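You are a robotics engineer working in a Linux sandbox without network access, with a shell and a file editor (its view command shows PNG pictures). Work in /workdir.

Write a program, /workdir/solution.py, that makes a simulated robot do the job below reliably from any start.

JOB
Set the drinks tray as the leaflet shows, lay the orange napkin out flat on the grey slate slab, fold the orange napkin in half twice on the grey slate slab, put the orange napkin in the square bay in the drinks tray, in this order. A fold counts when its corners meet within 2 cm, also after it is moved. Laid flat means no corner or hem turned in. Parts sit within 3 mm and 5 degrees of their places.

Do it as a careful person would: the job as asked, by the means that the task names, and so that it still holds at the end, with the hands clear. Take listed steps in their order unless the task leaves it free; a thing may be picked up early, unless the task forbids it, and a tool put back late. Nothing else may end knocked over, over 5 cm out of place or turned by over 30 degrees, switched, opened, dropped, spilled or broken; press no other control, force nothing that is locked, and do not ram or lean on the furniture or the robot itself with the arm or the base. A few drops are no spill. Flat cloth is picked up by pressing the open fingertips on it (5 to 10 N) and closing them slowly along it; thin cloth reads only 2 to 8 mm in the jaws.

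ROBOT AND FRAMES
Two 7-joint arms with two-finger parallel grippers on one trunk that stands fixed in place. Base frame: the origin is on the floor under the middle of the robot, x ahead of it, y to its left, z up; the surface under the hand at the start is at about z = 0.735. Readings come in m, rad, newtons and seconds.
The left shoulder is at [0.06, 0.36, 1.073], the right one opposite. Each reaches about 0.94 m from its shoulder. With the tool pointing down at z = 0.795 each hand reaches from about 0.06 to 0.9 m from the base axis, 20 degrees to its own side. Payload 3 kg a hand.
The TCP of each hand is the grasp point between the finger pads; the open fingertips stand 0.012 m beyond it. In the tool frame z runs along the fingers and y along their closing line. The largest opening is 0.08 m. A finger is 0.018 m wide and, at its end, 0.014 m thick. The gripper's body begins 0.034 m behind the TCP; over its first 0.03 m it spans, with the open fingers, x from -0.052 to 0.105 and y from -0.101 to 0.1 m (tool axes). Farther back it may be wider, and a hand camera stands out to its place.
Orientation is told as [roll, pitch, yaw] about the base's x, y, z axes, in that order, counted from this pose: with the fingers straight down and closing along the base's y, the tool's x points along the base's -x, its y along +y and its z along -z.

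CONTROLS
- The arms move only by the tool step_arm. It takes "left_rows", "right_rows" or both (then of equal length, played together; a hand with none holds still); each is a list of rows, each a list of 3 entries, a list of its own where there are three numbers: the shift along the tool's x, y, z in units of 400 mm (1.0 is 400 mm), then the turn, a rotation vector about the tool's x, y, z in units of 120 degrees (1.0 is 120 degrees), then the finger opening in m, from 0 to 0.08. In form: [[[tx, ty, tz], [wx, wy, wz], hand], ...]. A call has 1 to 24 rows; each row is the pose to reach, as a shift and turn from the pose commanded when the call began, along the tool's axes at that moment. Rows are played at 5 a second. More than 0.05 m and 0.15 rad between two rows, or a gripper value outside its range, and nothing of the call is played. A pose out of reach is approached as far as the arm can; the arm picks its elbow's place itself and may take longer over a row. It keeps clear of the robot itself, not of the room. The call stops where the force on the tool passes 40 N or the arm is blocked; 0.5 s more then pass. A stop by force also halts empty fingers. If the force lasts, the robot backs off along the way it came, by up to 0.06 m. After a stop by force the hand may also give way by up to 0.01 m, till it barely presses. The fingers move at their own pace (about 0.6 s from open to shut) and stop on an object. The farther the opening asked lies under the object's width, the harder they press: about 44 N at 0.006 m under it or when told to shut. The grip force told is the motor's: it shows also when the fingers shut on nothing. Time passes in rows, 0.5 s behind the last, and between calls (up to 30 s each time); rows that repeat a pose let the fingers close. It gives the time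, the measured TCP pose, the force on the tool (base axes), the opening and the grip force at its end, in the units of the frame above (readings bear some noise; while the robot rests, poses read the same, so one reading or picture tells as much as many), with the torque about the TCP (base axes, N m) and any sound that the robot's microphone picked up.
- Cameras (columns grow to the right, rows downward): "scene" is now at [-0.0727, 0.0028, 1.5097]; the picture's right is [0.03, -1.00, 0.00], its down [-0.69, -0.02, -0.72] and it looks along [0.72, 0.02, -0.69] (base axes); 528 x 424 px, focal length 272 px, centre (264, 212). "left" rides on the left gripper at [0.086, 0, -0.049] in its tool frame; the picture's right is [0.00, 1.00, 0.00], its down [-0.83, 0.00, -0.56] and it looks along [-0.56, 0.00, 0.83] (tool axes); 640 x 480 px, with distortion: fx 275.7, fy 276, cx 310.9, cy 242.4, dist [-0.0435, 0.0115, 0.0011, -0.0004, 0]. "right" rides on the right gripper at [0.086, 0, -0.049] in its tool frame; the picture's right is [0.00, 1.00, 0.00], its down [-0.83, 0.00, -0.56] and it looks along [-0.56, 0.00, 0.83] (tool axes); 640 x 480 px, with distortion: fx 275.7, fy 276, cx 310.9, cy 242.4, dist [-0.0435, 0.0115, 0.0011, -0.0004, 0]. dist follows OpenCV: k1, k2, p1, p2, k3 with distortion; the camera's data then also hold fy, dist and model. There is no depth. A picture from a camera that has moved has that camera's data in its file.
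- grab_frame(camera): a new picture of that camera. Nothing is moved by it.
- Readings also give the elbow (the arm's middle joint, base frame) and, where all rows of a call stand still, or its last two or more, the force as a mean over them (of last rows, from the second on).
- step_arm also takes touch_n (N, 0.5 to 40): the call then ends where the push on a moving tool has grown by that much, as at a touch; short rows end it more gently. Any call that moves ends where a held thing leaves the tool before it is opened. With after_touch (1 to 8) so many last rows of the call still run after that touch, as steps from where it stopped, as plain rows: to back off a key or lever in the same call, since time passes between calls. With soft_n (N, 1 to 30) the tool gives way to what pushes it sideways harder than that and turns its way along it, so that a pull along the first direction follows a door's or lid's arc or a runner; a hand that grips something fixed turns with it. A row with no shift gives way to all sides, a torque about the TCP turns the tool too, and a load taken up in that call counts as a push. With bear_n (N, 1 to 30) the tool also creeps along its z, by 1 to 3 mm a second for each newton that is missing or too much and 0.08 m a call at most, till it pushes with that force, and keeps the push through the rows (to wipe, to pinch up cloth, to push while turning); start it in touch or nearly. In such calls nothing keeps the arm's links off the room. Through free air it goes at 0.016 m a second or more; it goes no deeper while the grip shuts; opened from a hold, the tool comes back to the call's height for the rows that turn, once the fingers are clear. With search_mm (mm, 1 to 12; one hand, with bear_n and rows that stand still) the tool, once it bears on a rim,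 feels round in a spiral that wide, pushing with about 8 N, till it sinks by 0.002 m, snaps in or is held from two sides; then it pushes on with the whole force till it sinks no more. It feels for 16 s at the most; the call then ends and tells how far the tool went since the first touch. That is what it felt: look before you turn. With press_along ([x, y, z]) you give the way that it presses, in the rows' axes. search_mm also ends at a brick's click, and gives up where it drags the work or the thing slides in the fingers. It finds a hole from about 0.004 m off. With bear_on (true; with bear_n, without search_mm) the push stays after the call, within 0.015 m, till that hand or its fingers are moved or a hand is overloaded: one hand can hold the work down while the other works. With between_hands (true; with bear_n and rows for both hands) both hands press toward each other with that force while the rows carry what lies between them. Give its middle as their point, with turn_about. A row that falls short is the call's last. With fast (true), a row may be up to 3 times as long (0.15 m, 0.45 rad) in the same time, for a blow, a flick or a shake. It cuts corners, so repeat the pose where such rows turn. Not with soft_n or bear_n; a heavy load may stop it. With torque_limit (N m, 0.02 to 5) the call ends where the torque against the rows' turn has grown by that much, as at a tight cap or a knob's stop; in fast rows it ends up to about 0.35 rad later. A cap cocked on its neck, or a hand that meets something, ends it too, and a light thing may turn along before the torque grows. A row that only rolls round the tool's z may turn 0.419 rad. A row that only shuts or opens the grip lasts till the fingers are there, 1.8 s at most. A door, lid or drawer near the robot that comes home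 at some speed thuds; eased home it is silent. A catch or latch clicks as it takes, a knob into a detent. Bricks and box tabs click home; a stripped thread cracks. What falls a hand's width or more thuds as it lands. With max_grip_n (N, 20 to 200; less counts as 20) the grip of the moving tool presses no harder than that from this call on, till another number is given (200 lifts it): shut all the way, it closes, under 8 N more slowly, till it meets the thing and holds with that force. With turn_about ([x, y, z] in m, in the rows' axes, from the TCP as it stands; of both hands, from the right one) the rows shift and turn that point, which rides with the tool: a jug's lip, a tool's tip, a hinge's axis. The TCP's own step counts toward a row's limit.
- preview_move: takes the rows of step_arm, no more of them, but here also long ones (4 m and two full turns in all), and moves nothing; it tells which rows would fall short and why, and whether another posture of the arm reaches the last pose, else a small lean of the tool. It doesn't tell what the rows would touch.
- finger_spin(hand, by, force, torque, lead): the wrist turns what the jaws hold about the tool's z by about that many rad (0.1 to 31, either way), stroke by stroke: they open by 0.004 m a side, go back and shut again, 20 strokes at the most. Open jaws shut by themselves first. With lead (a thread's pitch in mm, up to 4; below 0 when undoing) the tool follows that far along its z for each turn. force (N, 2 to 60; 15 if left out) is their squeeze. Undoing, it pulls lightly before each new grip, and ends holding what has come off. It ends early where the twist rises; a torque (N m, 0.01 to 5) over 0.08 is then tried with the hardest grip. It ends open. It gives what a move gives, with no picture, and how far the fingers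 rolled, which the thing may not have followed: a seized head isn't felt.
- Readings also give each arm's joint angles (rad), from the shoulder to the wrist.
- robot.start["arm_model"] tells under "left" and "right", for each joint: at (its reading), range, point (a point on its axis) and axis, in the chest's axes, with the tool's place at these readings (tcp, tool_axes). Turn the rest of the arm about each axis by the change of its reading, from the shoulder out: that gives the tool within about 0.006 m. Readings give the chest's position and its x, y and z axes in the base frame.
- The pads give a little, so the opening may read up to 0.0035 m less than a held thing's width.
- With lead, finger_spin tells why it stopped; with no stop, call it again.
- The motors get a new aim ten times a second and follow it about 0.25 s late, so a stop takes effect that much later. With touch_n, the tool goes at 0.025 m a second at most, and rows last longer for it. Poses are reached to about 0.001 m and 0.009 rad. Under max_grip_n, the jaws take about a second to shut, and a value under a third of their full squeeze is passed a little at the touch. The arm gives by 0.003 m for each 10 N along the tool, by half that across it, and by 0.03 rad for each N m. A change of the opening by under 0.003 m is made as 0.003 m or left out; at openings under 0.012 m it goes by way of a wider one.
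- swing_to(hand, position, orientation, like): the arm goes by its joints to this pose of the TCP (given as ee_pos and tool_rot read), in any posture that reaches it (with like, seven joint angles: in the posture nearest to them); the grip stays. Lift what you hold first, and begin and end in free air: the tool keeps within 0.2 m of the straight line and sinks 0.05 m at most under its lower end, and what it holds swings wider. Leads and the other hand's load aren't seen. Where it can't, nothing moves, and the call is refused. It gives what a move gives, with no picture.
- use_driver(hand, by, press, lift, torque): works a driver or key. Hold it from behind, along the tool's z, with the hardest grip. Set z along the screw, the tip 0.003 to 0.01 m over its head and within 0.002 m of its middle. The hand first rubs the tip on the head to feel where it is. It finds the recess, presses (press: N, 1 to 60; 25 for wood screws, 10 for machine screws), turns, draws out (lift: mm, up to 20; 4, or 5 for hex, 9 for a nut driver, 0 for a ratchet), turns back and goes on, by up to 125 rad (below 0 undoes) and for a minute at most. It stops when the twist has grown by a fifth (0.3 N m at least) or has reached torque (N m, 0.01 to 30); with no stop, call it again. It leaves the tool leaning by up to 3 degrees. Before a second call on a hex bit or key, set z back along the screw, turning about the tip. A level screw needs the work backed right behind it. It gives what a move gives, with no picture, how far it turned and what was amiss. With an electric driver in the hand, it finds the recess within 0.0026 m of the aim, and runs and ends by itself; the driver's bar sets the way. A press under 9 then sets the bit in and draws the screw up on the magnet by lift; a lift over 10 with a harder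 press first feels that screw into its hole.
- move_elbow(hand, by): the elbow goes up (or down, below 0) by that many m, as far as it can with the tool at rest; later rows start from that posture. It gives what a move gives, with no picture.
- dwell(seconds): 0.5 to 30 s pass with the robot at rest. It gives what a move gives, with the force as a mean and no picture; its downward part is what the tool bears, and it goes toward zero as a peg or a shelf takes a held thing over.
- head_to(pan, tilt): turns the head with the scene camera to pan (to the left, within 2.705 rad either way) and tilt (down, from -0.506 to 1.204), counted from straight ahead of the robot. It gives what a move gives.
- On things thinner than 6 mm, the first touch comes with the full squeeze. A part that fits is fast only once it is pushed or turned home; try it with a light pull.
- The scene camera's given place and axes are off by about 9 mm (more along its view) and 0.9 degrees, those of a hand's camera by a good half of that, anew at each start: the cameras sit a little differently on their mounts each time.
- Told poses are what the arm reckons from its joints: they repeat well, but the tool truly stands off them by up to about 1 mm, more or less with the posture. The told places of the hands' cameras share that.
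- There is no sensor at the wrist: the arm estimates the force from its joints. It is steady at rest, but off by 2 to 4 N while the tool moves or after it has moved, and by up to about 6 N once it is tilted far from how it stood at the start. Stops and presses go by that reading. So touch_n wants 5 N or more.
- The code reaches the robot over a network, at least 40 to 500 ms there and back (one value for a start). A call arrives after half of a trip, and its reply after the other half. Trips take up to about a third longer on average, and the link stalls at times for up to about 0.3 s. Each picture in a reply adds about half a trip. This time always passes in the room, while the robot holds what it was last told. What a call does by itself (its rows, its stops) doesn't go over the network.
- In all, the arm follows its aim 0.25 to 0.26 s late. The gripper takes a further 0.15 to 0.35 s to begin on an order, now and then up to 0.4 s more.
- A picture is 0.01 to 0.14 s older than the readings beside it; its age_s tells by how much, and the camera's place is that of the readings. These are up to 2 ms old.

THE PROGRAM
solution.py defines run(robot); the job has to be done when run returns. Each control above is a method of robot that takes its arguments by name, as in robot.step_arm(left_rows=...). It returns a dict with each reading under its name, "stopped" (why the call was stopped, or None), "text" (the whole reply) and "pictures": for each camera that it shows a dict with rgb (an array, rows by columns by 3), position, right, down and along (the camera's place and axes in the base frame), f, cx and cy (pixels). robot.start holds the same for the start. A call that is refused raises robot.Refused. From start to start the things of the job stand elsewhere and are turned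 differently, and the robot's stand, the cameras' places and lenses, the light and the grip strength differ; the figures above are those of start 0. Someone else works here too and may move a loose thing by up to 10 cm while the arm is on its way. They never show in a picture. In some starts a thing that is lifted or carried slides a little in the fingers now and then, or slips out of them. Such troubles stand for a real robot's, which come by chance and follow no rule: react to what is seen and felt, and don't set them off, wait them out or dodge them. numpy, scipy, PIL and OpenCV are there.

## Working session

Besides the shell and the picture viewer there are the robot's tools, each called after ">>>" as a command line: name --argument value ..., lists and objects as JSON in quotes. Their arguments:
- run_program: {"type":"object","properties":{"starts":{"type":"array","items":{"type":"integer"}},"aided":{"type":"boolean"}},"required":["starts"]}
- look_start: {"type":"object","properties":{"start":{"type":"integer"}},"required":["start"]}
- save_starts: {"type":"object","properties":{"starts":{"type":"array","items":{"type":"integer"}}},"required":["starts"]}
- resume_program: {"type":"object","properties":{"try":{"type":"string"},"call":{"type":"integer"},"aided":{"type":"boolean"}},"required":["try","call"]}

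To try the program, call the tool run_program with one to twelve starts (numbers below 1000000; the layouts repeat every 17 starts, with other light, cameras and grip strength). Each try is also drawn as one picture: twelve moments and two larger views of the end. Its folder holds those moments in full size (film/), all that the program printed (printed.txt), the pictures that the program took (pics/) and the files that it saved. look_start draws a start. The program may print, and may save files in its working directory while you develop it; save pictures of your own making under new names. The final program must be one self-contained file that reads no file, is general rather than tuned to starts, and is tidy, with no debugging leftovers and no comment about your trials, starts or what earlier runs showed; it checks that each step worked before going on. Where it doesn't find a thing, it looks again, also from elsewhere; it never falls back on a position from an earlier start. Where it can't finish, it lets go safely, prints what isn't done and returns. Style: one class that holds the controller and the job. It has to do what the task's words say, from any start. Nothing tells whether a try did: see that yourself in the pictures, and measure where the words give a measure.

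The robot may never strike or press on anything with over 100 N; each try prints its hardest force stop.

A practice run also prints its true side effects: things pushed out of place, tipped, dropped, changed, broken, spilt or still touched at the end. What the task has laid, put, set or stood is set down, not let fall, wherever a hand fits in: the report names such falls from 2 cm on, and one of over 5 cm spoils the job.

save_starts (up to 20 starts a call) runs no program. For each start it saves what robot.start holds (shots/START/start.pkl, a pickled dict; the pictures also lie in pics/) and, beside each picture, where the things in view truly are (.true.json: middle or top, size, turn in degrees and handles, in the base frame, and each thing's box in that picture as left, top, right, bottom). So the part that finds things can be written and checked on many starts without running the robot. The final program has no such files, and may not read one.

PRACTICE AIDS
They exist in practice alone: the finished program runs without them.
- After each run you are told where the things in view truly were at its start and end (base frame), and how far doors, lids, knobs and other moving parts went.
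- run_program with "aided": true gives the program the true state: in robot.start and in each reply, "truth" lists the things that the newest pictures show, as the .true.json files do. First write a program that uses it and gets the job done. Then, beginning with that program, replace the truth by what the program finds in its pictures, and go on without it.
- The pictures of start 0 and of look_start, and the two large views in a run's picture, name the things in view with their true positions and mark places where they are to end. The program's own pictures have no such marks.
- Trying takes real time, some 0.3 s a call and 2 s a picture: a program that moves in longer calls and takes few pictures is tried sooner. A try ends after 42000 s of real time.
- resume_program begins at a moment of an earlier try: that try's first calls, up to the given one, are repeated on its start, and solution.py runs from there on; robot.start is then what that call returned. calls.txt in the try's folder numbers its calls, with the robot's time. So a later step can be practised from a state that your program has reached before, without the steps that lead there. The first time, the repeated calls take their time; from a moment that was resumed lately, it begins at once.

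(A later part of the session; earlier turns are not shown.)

```bash
cd /workdir; cat dev/p7_clothvision.py; cat dev/t_flap0.py dev/t_flap1.py
```

```text
    # -------------------------------------------------------- seeing the napkin

    def see_slab(self, view):
        """The slab's low and high corner: the grey patch, with the napkin on it, left of the tray."""
        places = self.grid((0.45, self.tray[1]), (1.0, self.tray[1] + 0.7), 0.002)
        colours, seen = self.plan_view(view, at(places, TABLE))
        red, yellow, light = self.tones(view, colours)
        grey = seen & (red > -0.25) & (red + yellow < 0.08) & (light < -0.2)
        grey = places[self.largest(ndimage.binary_opening(grey, np.ones((5, 5))))]
        low, high = np.sort(grey, axis=0)[[40, -40]] if len(grey) > 5000 else np.zeros((2, 2))
        if np.any(high - low < NAPKIN + 0.02):
            return None
        border = self.grid(low + (-0.012, 0.03), (low[0] + 0.012, high[1] - 0.03), 0.0005)
        slope = ndimage.gaussian_filter(self.plan_view(view, at(border, TABLE))[0], (1.5, 4, 0), order=(1, 0, 0))
        low[0] = np.median(border[length(slope).argmax(axis=0), 0, 0])
        return np.array([low, (min(high[0], low[0] + SLAB_DEPTH), high[1])])

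    def find_slab(self):
        """Find the slab, the lanes on it that the tray leaves free, and what to keep clear of beside it."""
        for aside in (0.37, 0.3, 0.44):
            self.slab = self.see_slab(self.view_from_above(np.array([0.69, self.tray[1] + aside])))
            if self.slab is not None:
                break
        else:
            raise Unfinished("the slab is not found")
        tray_end = self.on_tray(TRAY_HALF * np.array([(1, 1), (1, -1), (-1, 1), (-1, -1)]))[:, 1].max()
        self.lanes = np.array([max(tray_end + 0.02, self.slab[0, 1]), self.slab[1, 1]])
        self.stage = np.array([self.slab[:, 0].mean(), self.lanes.mean()])
        beside = self.grid((self.slab[0, 0], self.slab[1, 1] + 0.028), self.slab[1] + (0.05, 0.2), 0.015).reshape(-1, 2)
        self.heap = np.concatenate([at(beside, TABLE + 0.01), at(beside, TABLE + 0.03), at(beside + (0, 0.07), TABLE + 0.05)])

    @property
    def edge(self):
        """How far ahead the table begins."""
        return self.slab[0, 0] - TABLE_MARGIN

    @staticmethod
    def largest(mask):
        labels, count = ndimage.label(mask)
        return labels == 1 + np.bincount(labels.ravel(), minlength=2)[1:].argmax()

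    def in_bay(self, points, margin=0.0):
        return np.all(np.abs(self.in_tray(points) - BAY_MIDDLE) < BAY_HALF - margin, axis=-1)

    def see_napkin(self, view, height=TABLE + 0.002, area=None):
        """The napkin's outline, anticlockwise in steps of 2 mm."""
        low, high = self.slab + [[0.003 - TABLE_MARGIN, -0.14], [0.06, 0.1]] if area is None else area
        places = self.grid(low, high, 0.001)
        colours, seen = self.plan_view(view, at(places, height))
        red, yellow, light = self.tones(view, colours)
        plain = np.all((places > self.slab[0] + 0.005) & (places < self.slab[1] - 0.005), axis=-1)
        plain &= np.any(np.abs(self.in_tray(places)) > TRAY_HALF + [0.03, 0.015], axis=-1)
        shining = plain & (red > 0.08) & (light > -0.1)
        plain |= self.in_bay(places, 0.005)
        orange = shining | np.where(plain, red > 0.25, ((red > 0.56) | (red > yellow + 0.24)) & (light > -0.55))
        mask = ndimage.binary_fill_holes(self.largest(ndimage.binary_opening(orange & seen, np.ones((3, 3)))))
        if mask.sum() < 3000:
            return None
        contour = max(cv2.findContours(mask.T.astype(np.uint8), cv2.RETR_EXTERNAL, cv2.CHAIN_APPROX_NONE)[0], key=len)[::-1, 0]
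        contour = low + 0.001 * ndimage.gaussian_filter1d(contour.astype(float), 1.5, axis=0, mode="wrap")
        run = np.append(0.0, np.cumsum(length(np.diff(contour, axis=0))))
        outline = np.column_stack([np.interp(np.arange(0, run[-1], 0.002), run, values) for values in contour.T])
        napkin = SimpleNamespace(outline=outline, share=1e-6 * mask.sum() / NAPKIN ** 2, centre=places[mask].mean(axis=0),
                                 corners=self.outline_corners(outline), points=self.quadrilateral(outline))
        contrast = ndimage.gaussian_gradient_magnitude(light - red / 2, 1.2)[ndimage.distance_transform_edt(mask) > 17]
        napkin.smooth = np.sum(contrast > 0.048) < 150
        napkin.sides = np.roll(napkin.points, -1, axis=0) - napkin.points
        napkin.whole = np.array([self.is_whole(outline, self.corner_near(napkin, point)) for point in napkin.points])
        return napkin

    @staticmethod
    def straight_run(points):
        """Direction and length of the straight stretch with which a piece of outline begins."""
        for count in range(8, len(points)):
            way = unit(points[count] - points[2])
            if np.abs((points[2:count] - points[2]) @ across(way)).max() > 0.0015 + 0.00004 * count:
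                break
        return unit(points[min(count - 1, 20)] - points[2]), 0.002 * (count - 1)

    def corner_at(self, outline, index):
        """A point of the outline with the two edges that leave it."""
        around = np.roll(outline, -index, axis=0)
        ways, runs = zip(self.straight_run(around), self.straight_run(np.roll(around[::-1], 1, axis=0)))
        return SimpleNamespace(index=index, point=around[0], ways=np.array(ways), runs=np.array(runs))

    def outline_corners(self, outline):
        """The outline's sharp points."""
        turn = wrap(bearing(np.roll(outline, -10, axis=0) - outline) - bearing(outline - np.roll(outline, 10, axis=0)))
        corners = []
        for index in np.flatnonzero((turn == ndimage.maximum_filter1d(turn, 15, mode="wrap")) & (turn > 0.7)):
            piece = outline.take(index + np.arange(-10, 11), axis=0, mode="wrap")
            corners.append(self.corner_at(outline, index + np.argmax(piece[5:-5] @ across(piece[0] - piece[-1])) - 5))
        return corners

    def corner_near(self, napkin, point, reach=0.015):
        return min((c for c in napkin.corners if length(c.point - point) < reach), key=lambda c: length(c.point - point), default=None)

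    @staticmethod
    def quadrilateral(outline):
        """The four points of an outline that enclose the most, anticlockwise from the near right one."""
        diagonals = heading(np.radians(cv2.minAreaRect(outline.astype(np.float32))[2] + np.arange(45, 360, 90)))
        points = outline[np.argmax(outline @ diagonals.T, axis=0)]
        for k in list(range(4)) * 2:
            points[k] = outline[np.argmax(outline @ across(points[k - 1] - points[k - 3]))]
        return np.roll(points, -points.sum(axis=1).argmin(), axis=0)

    @staticmethod
    def is_whole(outline, corner):
        """Whether two straight hems run right up to this point and meet there squarely."""
        if corner is None:
            return False
        around = np.roll(outline, -corner.index, axis=0)
        starts, ways = around[[9, -9]], unit(around[[24, -24]] - around[[9, -9]])
        return abs(ways[0] @ ways[1]) < 0.26 and np.abs(np.sum((corner.point - starts) * across(ways), axis=1)).max() < 0.008

    @staticmethod
    def stagger(napkin, k):
        """How far apart the outermost tips of the layers lie at a corner of the folded napkin."""
        near = napkin.outline[length(napkin.outline - napkin.points[k]) < 0.05]
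        ways = unit([napkin.sides[k - 1] - napkin.sides[k - 3], napkin.sides[k - 2] - napkin.sides[k]])
        return length(np.subtract(*near[np.argmax(near @ (ways + 0.35 * ways[::-1]).T, axis=0)]))

    def hanging_share(self):
        """How much of the napkin's face the head sees hanging between the hands."""
        view, (x, right, top), left = self.look("scene"), self.pose("right")[0], self.pose("left")[0][1]
        places = np.insert(self.grid((right - 0.05, top - 0.3), (left + 0.05, top), 0.004), 0, x, axis=-1)
        return self.largest(self.tones(view, self.plan_view(view, places)[0])[0] > 0.56).sum() * (0.004 / NAPKIN) ** 2

    @staticmethod
    def depth_in(napkin, point):
        return cv2.pointPolygonTest(napkin.outline.astype(np.float32), point.tolist(), True)
# collect the folded napkin's top views of unaided runs
exec(open('/workdir/dev/un.py').read())
for r in sys.argv[1:]:
    try:
        j,vs=first(r)
    except Exception as e:
        print(r,'fail',e); continue
    out=[]; 
    for f in files(r):
        d=json.load(open(f)); cam=f[:-5].split('_')[-1]
        top=cam=='left' and abs(d['position'][2]-TABLE-0.33)<0.004 and d['along'][2]<-0.97
        bay=cam!='scene' and abs(d['position'][2]-TABLE-0.26)<0.004 and d['along'][2]<-0.9
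        if top:
            v=uview(j,f)
            if j.slab is None:
                j.slab=j.see_slab(v)
                if j.slab is not None:
                    tray_end = j.on_tray(TRAY_HALF * np.array([(1, 1), (1, -1), (-1, 1), (-1, -1)]))[:, 1].max()
                    j.lanes = np.array([max(tray_end + 0.02, j.slab[0, 1]), j.slab[1, 1]]); j.stage = np.array([j.slab[:, 0].mean(), j.lanes.mean()])
                    beside = j.grid((j.slab[0, 0], j.slab[1, 1] + 0.028), j.slab[1] + (0.05, 0.2), 0.015).reshape(-1, 2)
                    j.heap = np.concatenate([at(beside, TABLE + 0.01), at(beside, TABLE + 0.03), at(beside + (0, 0.07), TABLE + 0.05)])
                continue
            n=j.see_napkin(v)
            if n and (n.share>0.97 or (len(n.corners)>=4 and np.ptp(length(n.sides)[[0,2]])<0.03 and (abs(n.share-.5)<.06 or abs(n.share-.26)<.05))): out.append(('top',v))
        elif bay and j.slab is not None: out.append(('bay',uview(j,f)))
    j.parts=j.goals()
    st={k:getattr(j,k) for k in ('mount','white','tray','parts','leaflet','heap','slab','stage','lanes')}
    pickle.dump(st,open(f'/workdir/runs/{r}/state.pk','wb'))
    for k,v in out: v.rgb=None; v.free=np.packbits(v.free)
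    pickle.dump((st,out),open(f'/workdir/dev/tops/{r}.pk','wb'))
    print(r,[(k,v.n) for k,v in out],flush=True)
exec(open('/workdir/dev/un.py').read())
def loadtops(f):
    st,out=pickle.load(open(f,'rb')); j=job(); j.__dict__.update(st); res=[]
    for k,v in out:
        v.rgb=cv2.GaussianBlur(np.asarray(v.raw,np.float32),(0,0),0.6); v.free=np.unpackbits(v.free)[:480*640].reshape(480,640)
        if k=='top': n=j.see_napkin(v); h=TABLE+0.002
        else:
            m=j.on_tray(BAY_MIDDLE); h=j.on_cloth(m)[2]-0.008
            n=j.see_napkin(v,h,(np.maximum(m-0.15,(j.edge+0.004,-np.inf)),m+0.15))
            if n and not j.in_bay(n.centre): n=None
        if n: res.append((k,v,n,h))
    return j,res
def inner(j,v,n,h,depth=0.016):
    low,high=n.outline.min(0)-0.005,n.outline.max(0)+0.005
    g=j.grid(low,high,0.001); col,seen=j.plan_view(v,at(g,h))
    m=np.zeros(g.shape[:2],np.uint8); cv2.fillPoly(m,[np.round((n.outline-low)/0.001).astype(np.int32)[:,::-1]],1)
    d=ndimage.distance_transform_edt(m)*0.001
    L=j.tones(v,col)[2]
    G=ndimage.gaussian_gradient_magnitude(L,1.2)
    return col,G,d
if __name__=='__main__':
    ims=[]; rows=[]
    for f in sorted(glob.glob('/workdir/dev/tops/*.pk')):
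        j,res=loadtops(f); r=os.path.basename(f)[-6:-3]
        q=[x for x in res if x[0]=='top' and x[2].share<0.33][:1]+[x for x in res if x[0]=='bay'][-1:]+[x for x in res if x[0]=='top' and 0.4<x[2].share<0.6][:1]
        for k,v,n,h in q:
            col,G,d=inner(j,v,n,h)
            s=[int(((G>t)&(d>dd)).sum()) for dd in (0.016,0.02) for t in (0.012,0.02,0.03)]
            print(r,k,v.n,round(n.share,2),s,round(float(np.median(G[d>0.016])),4))
            if n.share<0.33: ims+= [label(col[::-1,::-1],r+k),np.dstack([G*5000*(d>0.016),G*5000,G*5000*(d>0.016)])[::-1,::-1]]
    save(ims,12)
```

```bash
cd /workdir; cat dev/p8_cloth.py
```

```text
    # ------------------------------------------------------ handling the napkin

    def reaching(self, hand, position, yaw):
        """The pose at this place that leans away from the shoulder no more than the reach calls for."""
        about = np.cross(unit(at(position - self.shoulder[hand], 0.0)), UP)
        axes = rotation(np.arange(0, 1.1, 0.01)[:, None] * about) @ attitude(yaw)
        return position, axes[np.argmax(np.minimum(self.spare_reach(hand, position, axes), 0.008))]

    def ground(self, spot):
        return TRAY_FLOOR if self.in_bay(spot) else TABLE

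    def on_cloth(self, spot):
        return at(spot, self.ground(spot) + ON_CLOTH)

    def footing(self, hand, spot, yaws, opening=0.044, height=0.0):
        """Tool axes that set both fingertips on this spot with room round the hand, or None."""
        yaws = [yaw for yaw in yaws if abs(wrap(yaw - self.easy_yaw(hand, at(spot, TABLE)))) < 2.7]
        if not yaws or (not height and spot[0] < self.edge + 0.005):
            return None
        axes = Rotation.from_euler("yz", list(itertools.product(LEANS, yaws))).as_matrix() @ FINGERS_DOWN
        positions = np.tile(self.on_cloth(spot) + height * UP, (len(axes), 1))
        fits = np.minimum(self.spare_reach(hand, positions + 0.02 * UP, axes), self.clearance(hand, positions, axes, opening, self.obstacles())) > 0.007
        return axes[fits.argmax()] if fits.any() else None

    def either_way(self, hand, spot, yaw):
        easy = self.easy_yaw(hand, at(spot, TABLE))
        return sorted((yaw, yaw + np.pi), key=lambda angle: abs(wrap(angle - easy)))

    def check_arrival(self, hand, position):
        if length(self.pose(hand)[0] - position) > 0.012:
            raise Mishap(f"the {hand} hand did not get to its place")

    @staticmethod
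    def check_room(hand, axes):
        if axes is None:
            raise Mishap(f"the {hand} hand has no room at the napkin")

    def hover(self, hand, spot, axes, opening=0.044, height=0.08):
        self.check_room(hand, axes)
        self.travel(hand, at(spot, TABLE + height), axes, opening)
        self.check_arrival(hand, at(spot, TABLE + height))

    def touch_down(self, hand, spot, axes):
        self.move(hand, self.on_cloth(spot) + 0.016 * UP, axes, step=0.012)
        self.move(hand, self.on_cloth(spot) - 0.0135 * UP, axes, step=0.005, touch_n=6)
        self.check_arrival(hand, self.on_cloth(spot))

    def pinch(self, hand, spot, axes):
        """Press the open fingertips on the cloth and close them slowly along it."""
        self.check_room(hand, axes)
        self.touch_down(hand, spot, axes)
        for _ in range(3):
            openings = [min(self.width(hand), 0.08), *np.arange(min(self.width(hand), 0.08), 0.004, -0.005), 0.0, 0.0]
            if not self.fingers(hand, openings, bear_n=7, press_along=(-UP @ axes).tolist(), max_grip_n=20):
                break
        self.fingers(hand, [0.0])
        self.pinching.add(hand)
        self.check_pinches()

    def check_pinches(self):
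        for hand in self.pinching:
            if self.width(hand) < THINNEST:
                raise Mishap(f"the napkin is not in the {hand} hand")

    def carry(self, routes, step=0.02):
        """Take the napkin through stops of (spot, height over the table, yaw), as many for each hand, easing in and out."""
        stops = {hand: np.array([(*self.pose(hand)[0], self.yaw_of(hand))] + [(*spot, TABLE + height, yaw) for spot, height, yaw in route])
                 for hand, route in routes.items()}
        run = np.append(0.0, np.cumsum(np.max([length(np.diff(stop, axis=0) * (1, 1, 1, 0.2)) for stop in stops.values()], axis=0)))
        count = np.arange(1, int(run[-1] / step) + 5)
        speeds = np.minimum(np.minimum(count, count[::-1]), 4)
        rows = {hand: np.column_stack([np.interp(run[-1] * np.cumsum(speeds) / speeds.sum(), run, values) for values in stop.T])
                for hand, stop in stops.items()}
        self.together({hand: [self.reaching(hand, row[:3], row[3]) for row in rows[hand]] for hand in rows})
        self.check_pinches()
        for hand, stop in stops.items():
            self.check_arrival(hand, stop[-1, :3])

    def lay(self, ends, way, drop, run_up, step=0.02):
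        """Bring the hanging napkin in on a gentle slope, so that its lower end trails, and lay it down up to the given stops."""
        routes = {hand: [(spot - (drop + run_up) * way, drop + 0.03, yaw), (spot - (drop - 0.025) * way, drop - 0.025, yaw), (spot, height, yaw)]
                  for hand, (spot, height, yaw) in ends.items()}
        self.carry({hand: route[:1] for hand, route in routes.items()})
        self.carry({hand: route[1:] for hand, route in routes.items()}, step)

    def yaw_of(self, hand):
        return self.lean_and_twist(hand, *self.pose(hand))[1]

    def release(self, hands):
        self.play({hand: [(self.pose(hand)[0] + lift * UP, self.pose(hand)[1], 0.04) for lift in (0, 0, 0, 0, 0.01, 0.025, 0.04, 0.06)]
                   for hand in hands})
        self.pinching -= set(hands)

    def put_down(self):
        """Lower whatever the hands still have of the napkin over the slab, and let go of it."""
        self.pinching = {hand for hand in self.pinching if self.width(hand) >= THINNEST}
        if "left" in self.pinching and self.pose("left")[0][2] > TABLE + 0.16:
            self.pinching.discard("right")
        for hand in [hand for hand in HANDS if hand not in self.pinching]:
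            self.release([hand])
            if hand == "right" or self.pinching:
                self.park(hand)
        if self.pinching:
            spots = {hand: np.maximum(self.pose(hand)[0][:2], (self.edge + 0.06, -np.inf)) for hand in self.pinching}
            height = max(TABLE + 0.04, *(self.pose(hand)[0][2] for hand in spots))
            if len(spots) == 1 and height > TABLE + 0.06 and all(spot[1] > self.slab[0, 1] - 0.05 or spot[0] < self.edge + 0.11 for spot in spots.values()):
                spots = {hand: self.stage if hand == "left" else self.right_place() for hand in spots}
            stops = {hand: (at(self.pose(hand)[0], height), at(spot, height), at(spot, TABLE + 0.035)) for hand, spot in spots.items()}
            self.together({hand: [self.reaching(hand, stop, self.yaw_of(hand)) for stop in stops[hand]] for hand in stops}, step=0.02)
            self.release(spots)

    def drag(self, start, end, yaw, turn=0.0, opening=0.07):
        """Press the left fingertips on the napkin, and slide and turn it."""
        easy = self.easy_yaw("left", at(start, TABLE))
        yaw = easy - turn / 2 + wrap(yaw - easy + turn / 2, np.pi)
        shares = np.linspace(0, 1, 2 + int(abs(turn) / 0.8))
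        spots = start + shares[:, None] * (end - start)
        for first in self.either_way("left", start, yaw) if abs(turn) < 0.8 else [yaw]:
            route = [self.footing("left", spot, [first + share * turn], opening) for spot, share in zip(spots, shares)]
            if all(axes is not None for axes in route):
                break
        else:
            raise Mishap("the left hand has no room to slide the napkin")
        self.hover("left", start, route[0], opening)
        self.touch_down("left", start, route[0])
        self.through("left", list(zip(at(spots, self.pose("left")[0][2]), route)), step=0.008, bear_n=4, press_along=(-UP @ route[0]).tolist())
        self.move("left", self.pose("left")[0] + 0.05 * UP, step=0.015)

    def view_from_above(self, spot):
        self.make_room_for("left")
        axes = attitude(0.0, 0.39)
        self.travel("left", *self.within_reach("left", at(spot, TABLE + 0.33) - axes @ EYE, axes), 0.08)
        return self.look("left")

    def survey_napkin(self):
        for shift in ((-0.03, 0.0), (-0.06, -0.12), (-0.06, 0.1)):
            napkin = self.see_napkin(self.view_from_above(self.stage + shift))
            if napkin:
                return napkin
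        raise Mishap("the napkin is not on the slab")

    def find_napkin(self):
        """The napkin on the slab, brought back there if it lies in the bay or before the tray."""
        with contextlib.suppress(Mishap):
            return self.survey_napkin()
        front = np.array([self.edge + 0.08, self.tray[1]])
        for middle in (self.on_tray(BAY_MIDDLE), front + (0, 0.1), front - (0, 0.12)):
            hand = "left" if middle[1] > -0.05 else "right"
            napkin = self.see_round(hand, middle)
            grips = [(spot, self.footing(hand, spot, YAWS[::6], 0.06))
                     for spot in (napkin.centre, *(napkin.centre + napkin.points) / 2)] if napkin else []
            for spot, axes in [grip for grip in grips if grip[1] is not None][:1]:
                self.hover(hand, spot, axes, 0.06)
                self.pinch(hand, spot, axes)
                self.carry({hand: [(stop, 0.38, self.yaw_of(hand)) for stop in (spot, (front[0], spot[1]), self.right_place())]})
                self.put_down()
                return self.survey_napkin()
        raise Unfinished("the napkin is nowhere within reach")

    def look_down(self, hand, middle):
        self.make_room_for(hand)
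        axes = attitude(0.0, 0.2)
        self.travel(hand, *self.within_reach(hand, at(middle - (0.06, 0.0), TABLE + 0.26) - axes @ EYE, axes), 0.08)
        return self.look(hand)

    def see_round(self, hand, middle):
        """What there is of the napkin round a place in the bay or beside the slab."""
        area = np.maximum(middle - 0.15, (self.edge + 0.004, -np.inf)), middle + 0.15
        return self.see_napkin(self.look_down(hand, middle), self.on_cloth(middle)[2] - 0.008, area)

    def corner_below(self, hand, point, reach):
        """The napkin's corner at this point, as the hand hovering over it sees it now."""
        napkin = self.see_napkin(self.look(hand))
        if not napkin or length(napkin.outline - point).min() > reach:
            raise Mishap("the napkin no longer lies where it was seen")
        return self.corner_near(napkin, point, reach) or self.corner_at(napkin.outline, length(napkin.outline - point).argmin())

    # ----------------------------------------------------- spreading the napkin

    def right_place(self):
        """Where the right hand holds the napkin's near right corner."""
        return np.array([self.slab[0, 0] + 0.08, self.stage[1] - 0.125])

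    def corner_grip(self, hand, point, side, inset=0.0):
        """Where and how to take a corner so that a hem, at best that towards the other hand, stands uncreased between the pads."""
        top = -SIDE[hand] * across(side)
        for (along, inward), turn in itertools.product(((top, side), (side, top)), (0.0, 0.3, -0.3)):
            spot = point + INSET * along + inset * inward
            axes = self.footing(hand, spot, [bearing(along) + turn])
            if axes is not None:
                break
        return spot, axes

    def pinch_corner(self, hand, point, side, reach=0.03):
        for inset in (0.003, 0.006, 0.012):
            self.hover(hand, *self.corner_grip(hand, point, side))
            point = self.corner_below(hand, point, reach).point
            with contextlib.suppress(Mishap):
                return self.pinch(hand, *self.corner_grip(hand, point, side, inset))
            self.release([hand])
            self.check_pinches()
        raise Mishap(f"the {hand} hand does not get hold of the napkin's corner")

    def hem_grips(self, napkin, inset):
        """Grips some way along the edges that leave the corners, the best first."""
        grips = []
        for corner, k in itertools.product(napkin.corners, (0, 1)):
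            run = np.clip(corner.runs[k] - 0.025, 0.025, 0.065)
            index = corner.index + (1 - 2 * k) * int(run / 0.002)
            before, point, after = napkin.outline.take([index - 6, index, index + 6], axis=0, mode="wrap")
            spot = point + inset * across(unit(after - before))
            axes = self.footing("left", spot, self.either_way("left", spot, bearing(after - before)))
            merit = (min(corner.runs[k], 0.13) + min(corner.runs[1 - k], 0.05)) * (1 + self.is_whole(napkin.outline, corner))
            if axes is not None:
                grips.append((merit, spot, axes))
        return [grip[1:] for grip in sorted(grips, key=lambda grip: -grip[0])]

    def outermost(self, napkin, measure):
        """The corner that lies farthest out by this measure, be it a blunt one."""
        if not napkin:
            raise Mishap("the napkin is not where it was laid")
        reach = measure(napkin.outline)
        reach[[corner.index % len(reach) for corner in napkin.corners]] += 0.025
        return self.corner_at(napkin.outline, reach.argmax())

    def trail(self):
        """Let the napkin hang from the left hand and lay it down so that its lowest corner lies before the right hand."""
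        goal = bend = self.right_place() - (0.035, 0.03)
        for _ in range(4):
            end = bend + (0.05, 0.27)
            self.make_room_for("left")
            self.carry({"left": [((self.pose("left")[0][:2] + self.stage) / 2, 0.3, self.yaw_of("left")), (bend + (0.02, 0.1), 0.39, 0.0),
                                 (bend - (0, 0.25), 0.37, 0.0)]}, 0.035)
            self.carry({"left": [(bend, 0.24, 0.0), (end, 0.05, -0.4)]})
            self.travel("right", at(goal - (0, 0.03), TABLE + 0.19), attitude(ABREAST["right"]), 0.08)
            tip = self.outermost(self.see_napkin(self.look("right")), lambda points: length(points - end))
            if length(tip.point - end) < 0.22:
                self.release(["left"])
                self.make_room_for("left")
                self.pinch_corner("left", tip.point, tip.ways[1])
            elif tip.point[0] < self.edge + 0.012 or self.corner_grip("right", tip.point, tip.ways[0])[1] is None:
                bend = goal + np.clip(bend - tip.point, -0.03, (0.03, 0.0))
            else:
                return tip
        raise Mishap("no corner of the napkin came within the right hand's reach")

    def hang(self, spot, angle, most, yaws):
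        """Lift the napkin with both hands, the right one over the spot, and part them till it is taut."""
        spots = {hand: self.pose(hand)[0][:2] for hand in HANDS}
        span = min(length(spots["left"] - spots["right"]), most)
        ends = {"left": spot + span * heading(angle), "right": spot}
        self.carry({hand: [(spots[hand], 0.14, self.yaw_of(hand)), (ends[hand], 0.29, yaws[hand])] for hand in HANDS})
        self.move("left", at(spot + (most + 0.002) * heading(angle), TABLE + 0.29), step=0.004, touch_n=6)
        self.check_pinches()
        return length(self.pose("left")[0] - self.pose("right")[0]) - 0.004

    def leave_to_right_hand(self):
        """Let go with the left hand and look with it at the napkin, which the right one still holds."""
        self.release(["left"])
        axes = attitude(ABREAST["left"], 0.39)
        self.travel("left", at(self.stage + (-0.07, 0.12), TABLE + 0.3) - axes @ EYE, axes, 0.08)
        return self.see_napkin(self.look("left"))

    def first_grip(self, napkin, choice, top_only, folded):
        """Spot, axes and opening for picking the napkin up; a narrow pinch takes only the top layer."""
        inset, opening = (0.024, 0.032) if top_only or folded else (0.017, 0.044)
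        grips = self.hem_grips(napkin, inset)[:5] or [(napkin.centre, self.footing("left", napkin.centre, YAWS[::6]))]
        if folded:
            side = unit(napkin.sides[1])
            spot = napkin.points[2] - 0.06 * side + (inset + 0.004) * across(side)
            grips = [(spot, self.footing("left", spot, self.either_way("left", spot, bearing(side))))]
        return *grips[choice % len(grips)], opening

    def take_next_corner(self):
        """Lay the napkin down aslant and take the corner that trails with the left hand; tells whether that is next to the right hand's."""
        place, yaws = self.right_place(), {"left": self.yaw_of("left"), "right": ABREAST["right"]}
        span = self.hang(place + (-0.07, 0.04), 1.0, 0.34, yaws)
        slant = min(np.clip(np.arccos(min(NAPKIN / (span + 0.035), 1.0)), 0.4, 0.75) + 0.2,
                    np.arcsin(min((self.slab[1, 1] - 0.065 - place[1]) / span, 1.0)))
        self.lay({"left": (place + span * heading(slant), 0.03, yaws["left"]), "right": (place, 0.035, yaws["right"])},
                 heading(slant + 0.15 - np.pi / 2), 0.19, 0.06)
        corner = self.outermost(self.leave_to_right_hand(), lambda points: points @ heading(slant + 1.75) - (length(points - place) < 0.14))
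        apart = place - corner.point
        if length(apart) < 0.175:
            self.release(["right"])
            self.make_room_for("left")
        else:
            self.carry({"right": [(corner.point + max(length(apart), 0.2) * unit(apart), 0.03, bearing(-apart))]})
        self.pinch_corner("left", corner.point, corner.ways[1], 0.05)
        return 0.175 <= length(apart) < 0.31

    def open_out(self, spot, axes, opening):
        """Pick the napkin up here, and go from corner to corner till two neighbouring ones are in the hands."""
        self.hover("left", spot, axes, opening)
        self.pinch("left", spot, axes)
        for _ in range(4):
            if "right" not in self.pinching:
                tip = self.trail()
                self.pinch_corner("right", tip.point, tip.ways[0])
            if self.take_next_corner():
                return
        raise Mishap("no two neighbouring corners of the napkin came to light")

    def take_near_corners(self, napkin):
        along = unit(napkin.sides[NEAR])
        self.hover("left", napkin.points[3] - 0.1 * along, attitude(ABREAST["left"]), height=0.16)
        self.pinch_corner("right", napkin.points[0], across(along))
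        self.pinch_corner("left", napkin.points[3], across(along), 0.04)

    def lay_out(self):
        """Hang the napkin from two corners and lay it down, if it hangs open with those over the table's edge, where they uncurl."""
        self.creased_hem = NEAR
        span = self.hang(self.stage - (0.06, 0.117), np.pi / 2, NAPKIN - 0.022, ABREAST)
        hangs_open = any(self.hanging_share() > 0.56 for _ in range(4))
        shoulder = self.shoulder["right"]
        middle = self.stage[1] - 0.025 * ramp(self.stage[1] - shoulder[1], 0.7, 0.745)
        lanes = {hand: middle + SIDE[hand] * span / 2 for hand in HANDS}
        far = shoulder[0] + np.sqrt(0.925 ** 2 - (lanes["right"] - shoulder[1]) ** 2)
        near, height, drop = (np.clip(far - 0.3, self.edge - 0.055, self.edge - 0.045), 0.012, 0.255) if hangs_open else (self.edge + 0.06, 0.035, 0.21)
        self.lay({hand: (np.array([near, lanes[hand]]), height, ABREAST[hand]) for hand in HANDS}, HEMS[NEAR], drop, min(far - near - drop, 0.1))
        napkin = self.leave_to_right_hand()
        self.make_room_for("right")
        if hangs_open and (not napkin or napkin.share < 0.42):
            self.carry({"right": [((near, lanes["right"]), 0.38, ABREAST["right"])]})
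            raise Mishap("too little of the napkin lies on the table to let go of it")
        if hangs_open and napkin.share < 0.62:
            inward = 0.02 + 0.08 * ramp(napkin.share, 0.62, 0.52)
            self.carry({"right": [((near + ahead, lanes["right"]), 0.035, ABREAST["right"]) for ahead in (0.0, inward)]}, 0.01)
        self.release(["right"])

    def draw_hem(self, napkin, k, goal):
        """Slide the napkin by one hem till that lies square with its middle at the goal."""
        side = unit(napkin.sides[k])
        starts = np.linspace(napkin.points[k] + napkin.sides[k] / 2 + 0.035 * across(side), napkin.centre, 8)
        start = max(starts, key=lambda point: min(0.012, *(self.depth_in(napkin, point + off * side) for off in (-0.04, 0.04))))
        turn = np.clip(wrap(bearing(across(HEMS[k])) - bearing(side)), -0.5, 0.5)
        self.drag(start, goal - 0.035 * HEMS[k] + start - starts[0], bearing(across(side)), turn)

    def stroke(self, hand, spot, way, stops, opening):
        """Pass the fingertips over the cloth through stops of (distance from the spot along this way, height), if there is room."""
        axes = self.footing(hand, spot + stops[-1][0] * way, self.either_way(hand, spot, bearing(way)), opening)
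        if axes is None:
            return False
        lowest = self.ground(spot) + np.abs(axes[2, [2, 0]]) @ FINGER[0][:2]
        path = np.array([at(spot + ahead * way, lowest + up) for ahead, up in stops])
        if self.clearance(hand, path, np.tile(axes, (len(path), 1, 1)), opening, self.obstacles()).min() < 0.004:
            return False
        self.make_room_for(hand)
        self.hover(hand, path[0], axes, opening, path[0, 2] - TABLE + 0.03)
        self.through(hand, [(position, axes) for position in path], step=0.008)
        return True

    def wipe_corner(self, hand, corner, outward, layers):
        """Stroke outwards over a corner, along a hem where room is short, and press it flat."""
        stops = np.array([(-0.06, 0.016), (-0.05, 0.005), (0.01, 0.004), *[(0.019, 0.001)] * 5, (0.025, 0.04)]) + (0.0, LAYER * (layers - 1))
        for turn, inset in ((0.0, 0.03), (0.45, 0.027), (-0.45, 0.027), (0.8, 0.025), (-0.8, 0.025), (0.0, 0.045)):
            if self.stroke(hand, corner - inset * heading(outward), heading(outward + turn), stops, 0.004):
                return

    def wipe_corners(self, napkin):
        """Wipe the corners that do not show whole."""
        frame = cv2.boxPoints(cv2.minAreaRect(napkin.outline.astype(np.float32))).astype(float)
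        for point in napkin.points[~napkin.whole]:
            corner = frame[length(frame - point).argmin()]
            self.wipe_corner("left", corner, bearing(corner - frame.mean(axis=0)), 1)

    def turn_over_edge(self, napkin, quarters):
        """Turn the open napkin and slide it out over the table's edge, which opens tucked corners as it is drawn back."""
        askew = bearing(napkin.sides[0] - napkin.sides[2])
        self.drag(napkin.points.mean(axis=0), np.array([self.edge + 0.075, self.stage[1] + 0.01]), askew, quarters * np.pi / 2 - askew, 0.08)
        self.creased_hem = (self.creased_hem + quarters) % 4

    def lies_flat(self, napkin):
        """Whether the napkin shows its full size on the slab; the far end of the creased hem may keep a dent."""
        on_slab = np.all((napkin.points > self.slab[0]) & (napkin.points < self.slab[1]))
        whole = np.delete(napkin.whole, 1) if self.creased_hem == RIGHT else napkin.whole
        shortfall = NAPKIN - length(napkin.sides).min() + 0.008 * np.sum(~whole)
        return on_slab and napkin.share > 0.985 and shortfall < 0.012

    def spread_napkin(self, folded):
        """Open the napkin, lay it down and draw it smooth, as often as it takes to see it lie flat.

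        The hem by which it was held stays creased and would droop over the table's edge, so that is turned to the right.
        """
        limits = self.lanes - 0.005
        goals = (self.stage[0] - 0.015, np.clip(self.folding_lane(NAPKIN), *(limits + (NAPKIN / 2, -NAPKIN / 2)))) + NAPKIN / 2 * HEMS
        drawn = wiped = combed = smoothed = rotated = laid = opened = failed = girth = 0
        self.creased_hem = NEAR
        while self.state["time_s"] < PATIENCE:
            try:
                napkin = self.find_napkin()
                flat = self.lies_flat(napkin) and (wiped or napkin.whole.all())
                rotated = rotated or self.creased_hem == RIGHT
                if flat and rotated and self.creased_hem in (RIGHT, NEAR):
                    return napkin
                sides = length(napkin.sides)
                near_hem = napkin.whole[[0, 3]].all() and abs(sides[NEAR] - NAPKIN + 0.005) < 0.02
                # A side that drawing does not lengthen ends in a hem that is curled up.
                if smoothed > 1 and combed < 2 and sides.sum() < girth + 0.004 and napkin.whole.all():
                    napkin.whole[[sides.argmin(), sides.argmin() - 3]] = False
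                girth = sides.sum()
                if flat:
                    drawn = wiped = smoothed = 0
                    self.turn_over_edge(napkin, -1 if self.creased_hem == FAR else 1)
                elif napkin.outline[:, 0].min() < self.edge + (0.035 if napkin.share > 0.85 else 0.008) and napkin.share > 0.35 and not drawn:
                    drawn += 1
                    self.draw_hem(napkin, FAR, goals[FAR])
                elif not napkin.whole.all() and napkin.share > 0.88 and not wiped:
                    wiped += 1
                    self.wipe_corners(napkin)
                elif not napkin.whole.all() and napkin.share > 0.9 and combed < 2:
                    drawn, wiped, smoothed, combed = 0, 0, 0, combed + 1
                    self.turn_over_edge(napkin, (0, -1, 1, 0)[napkin.whole.argmin()])
                elif napkin.whole.all() and napkin.share > 0.7 + 0.07 * smoothed and smoothed < 4:
                    smoothed += 1
                    k = np.sum((goals - napkin.points - napkin.sides / 2) * HEMS, axis=1).argmax()
                    x, y = goals[k] + 0.008 * HEMS[k]
                    self.draw_hem(napkin, k, np.array([x, np.clip(y, *limits)]))
                elif (near_hem and (opened or not folded) or napkin.share > 0.92) and laid < 2:
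                    laid += 1
                    if self.corner_grip("right", napkin.points[0] + (0.01, 0), across(unit(napkin.sides[NEAR])))[1] is None:
                        self.draw_hem(napkin, NEAR, goals[NEAR] + 0.02 * HEMS[NEAR])
                        continue
                    drawn = wiped = combed = smoothed = rotated = 0
                    self.take_near_corners(napkin)
                    self.lay_out()
                else:
                    drawn = wiped = combed = smoothed = rotated = laid = 0
                    grip = self.first_grip(napkin, opened * (napkin.share > 0.7) + failed // 2, failed % 2, folded and not opened)
                    opened += 1
                    self.open_out(*grip)
                    self.lay_out()
                failed = 0
            except Mishap as mishap:
                self.note(mishap)
                failed += 1
                self.put_down()
        raise Unfinished("the napkin does not lie flat")
```

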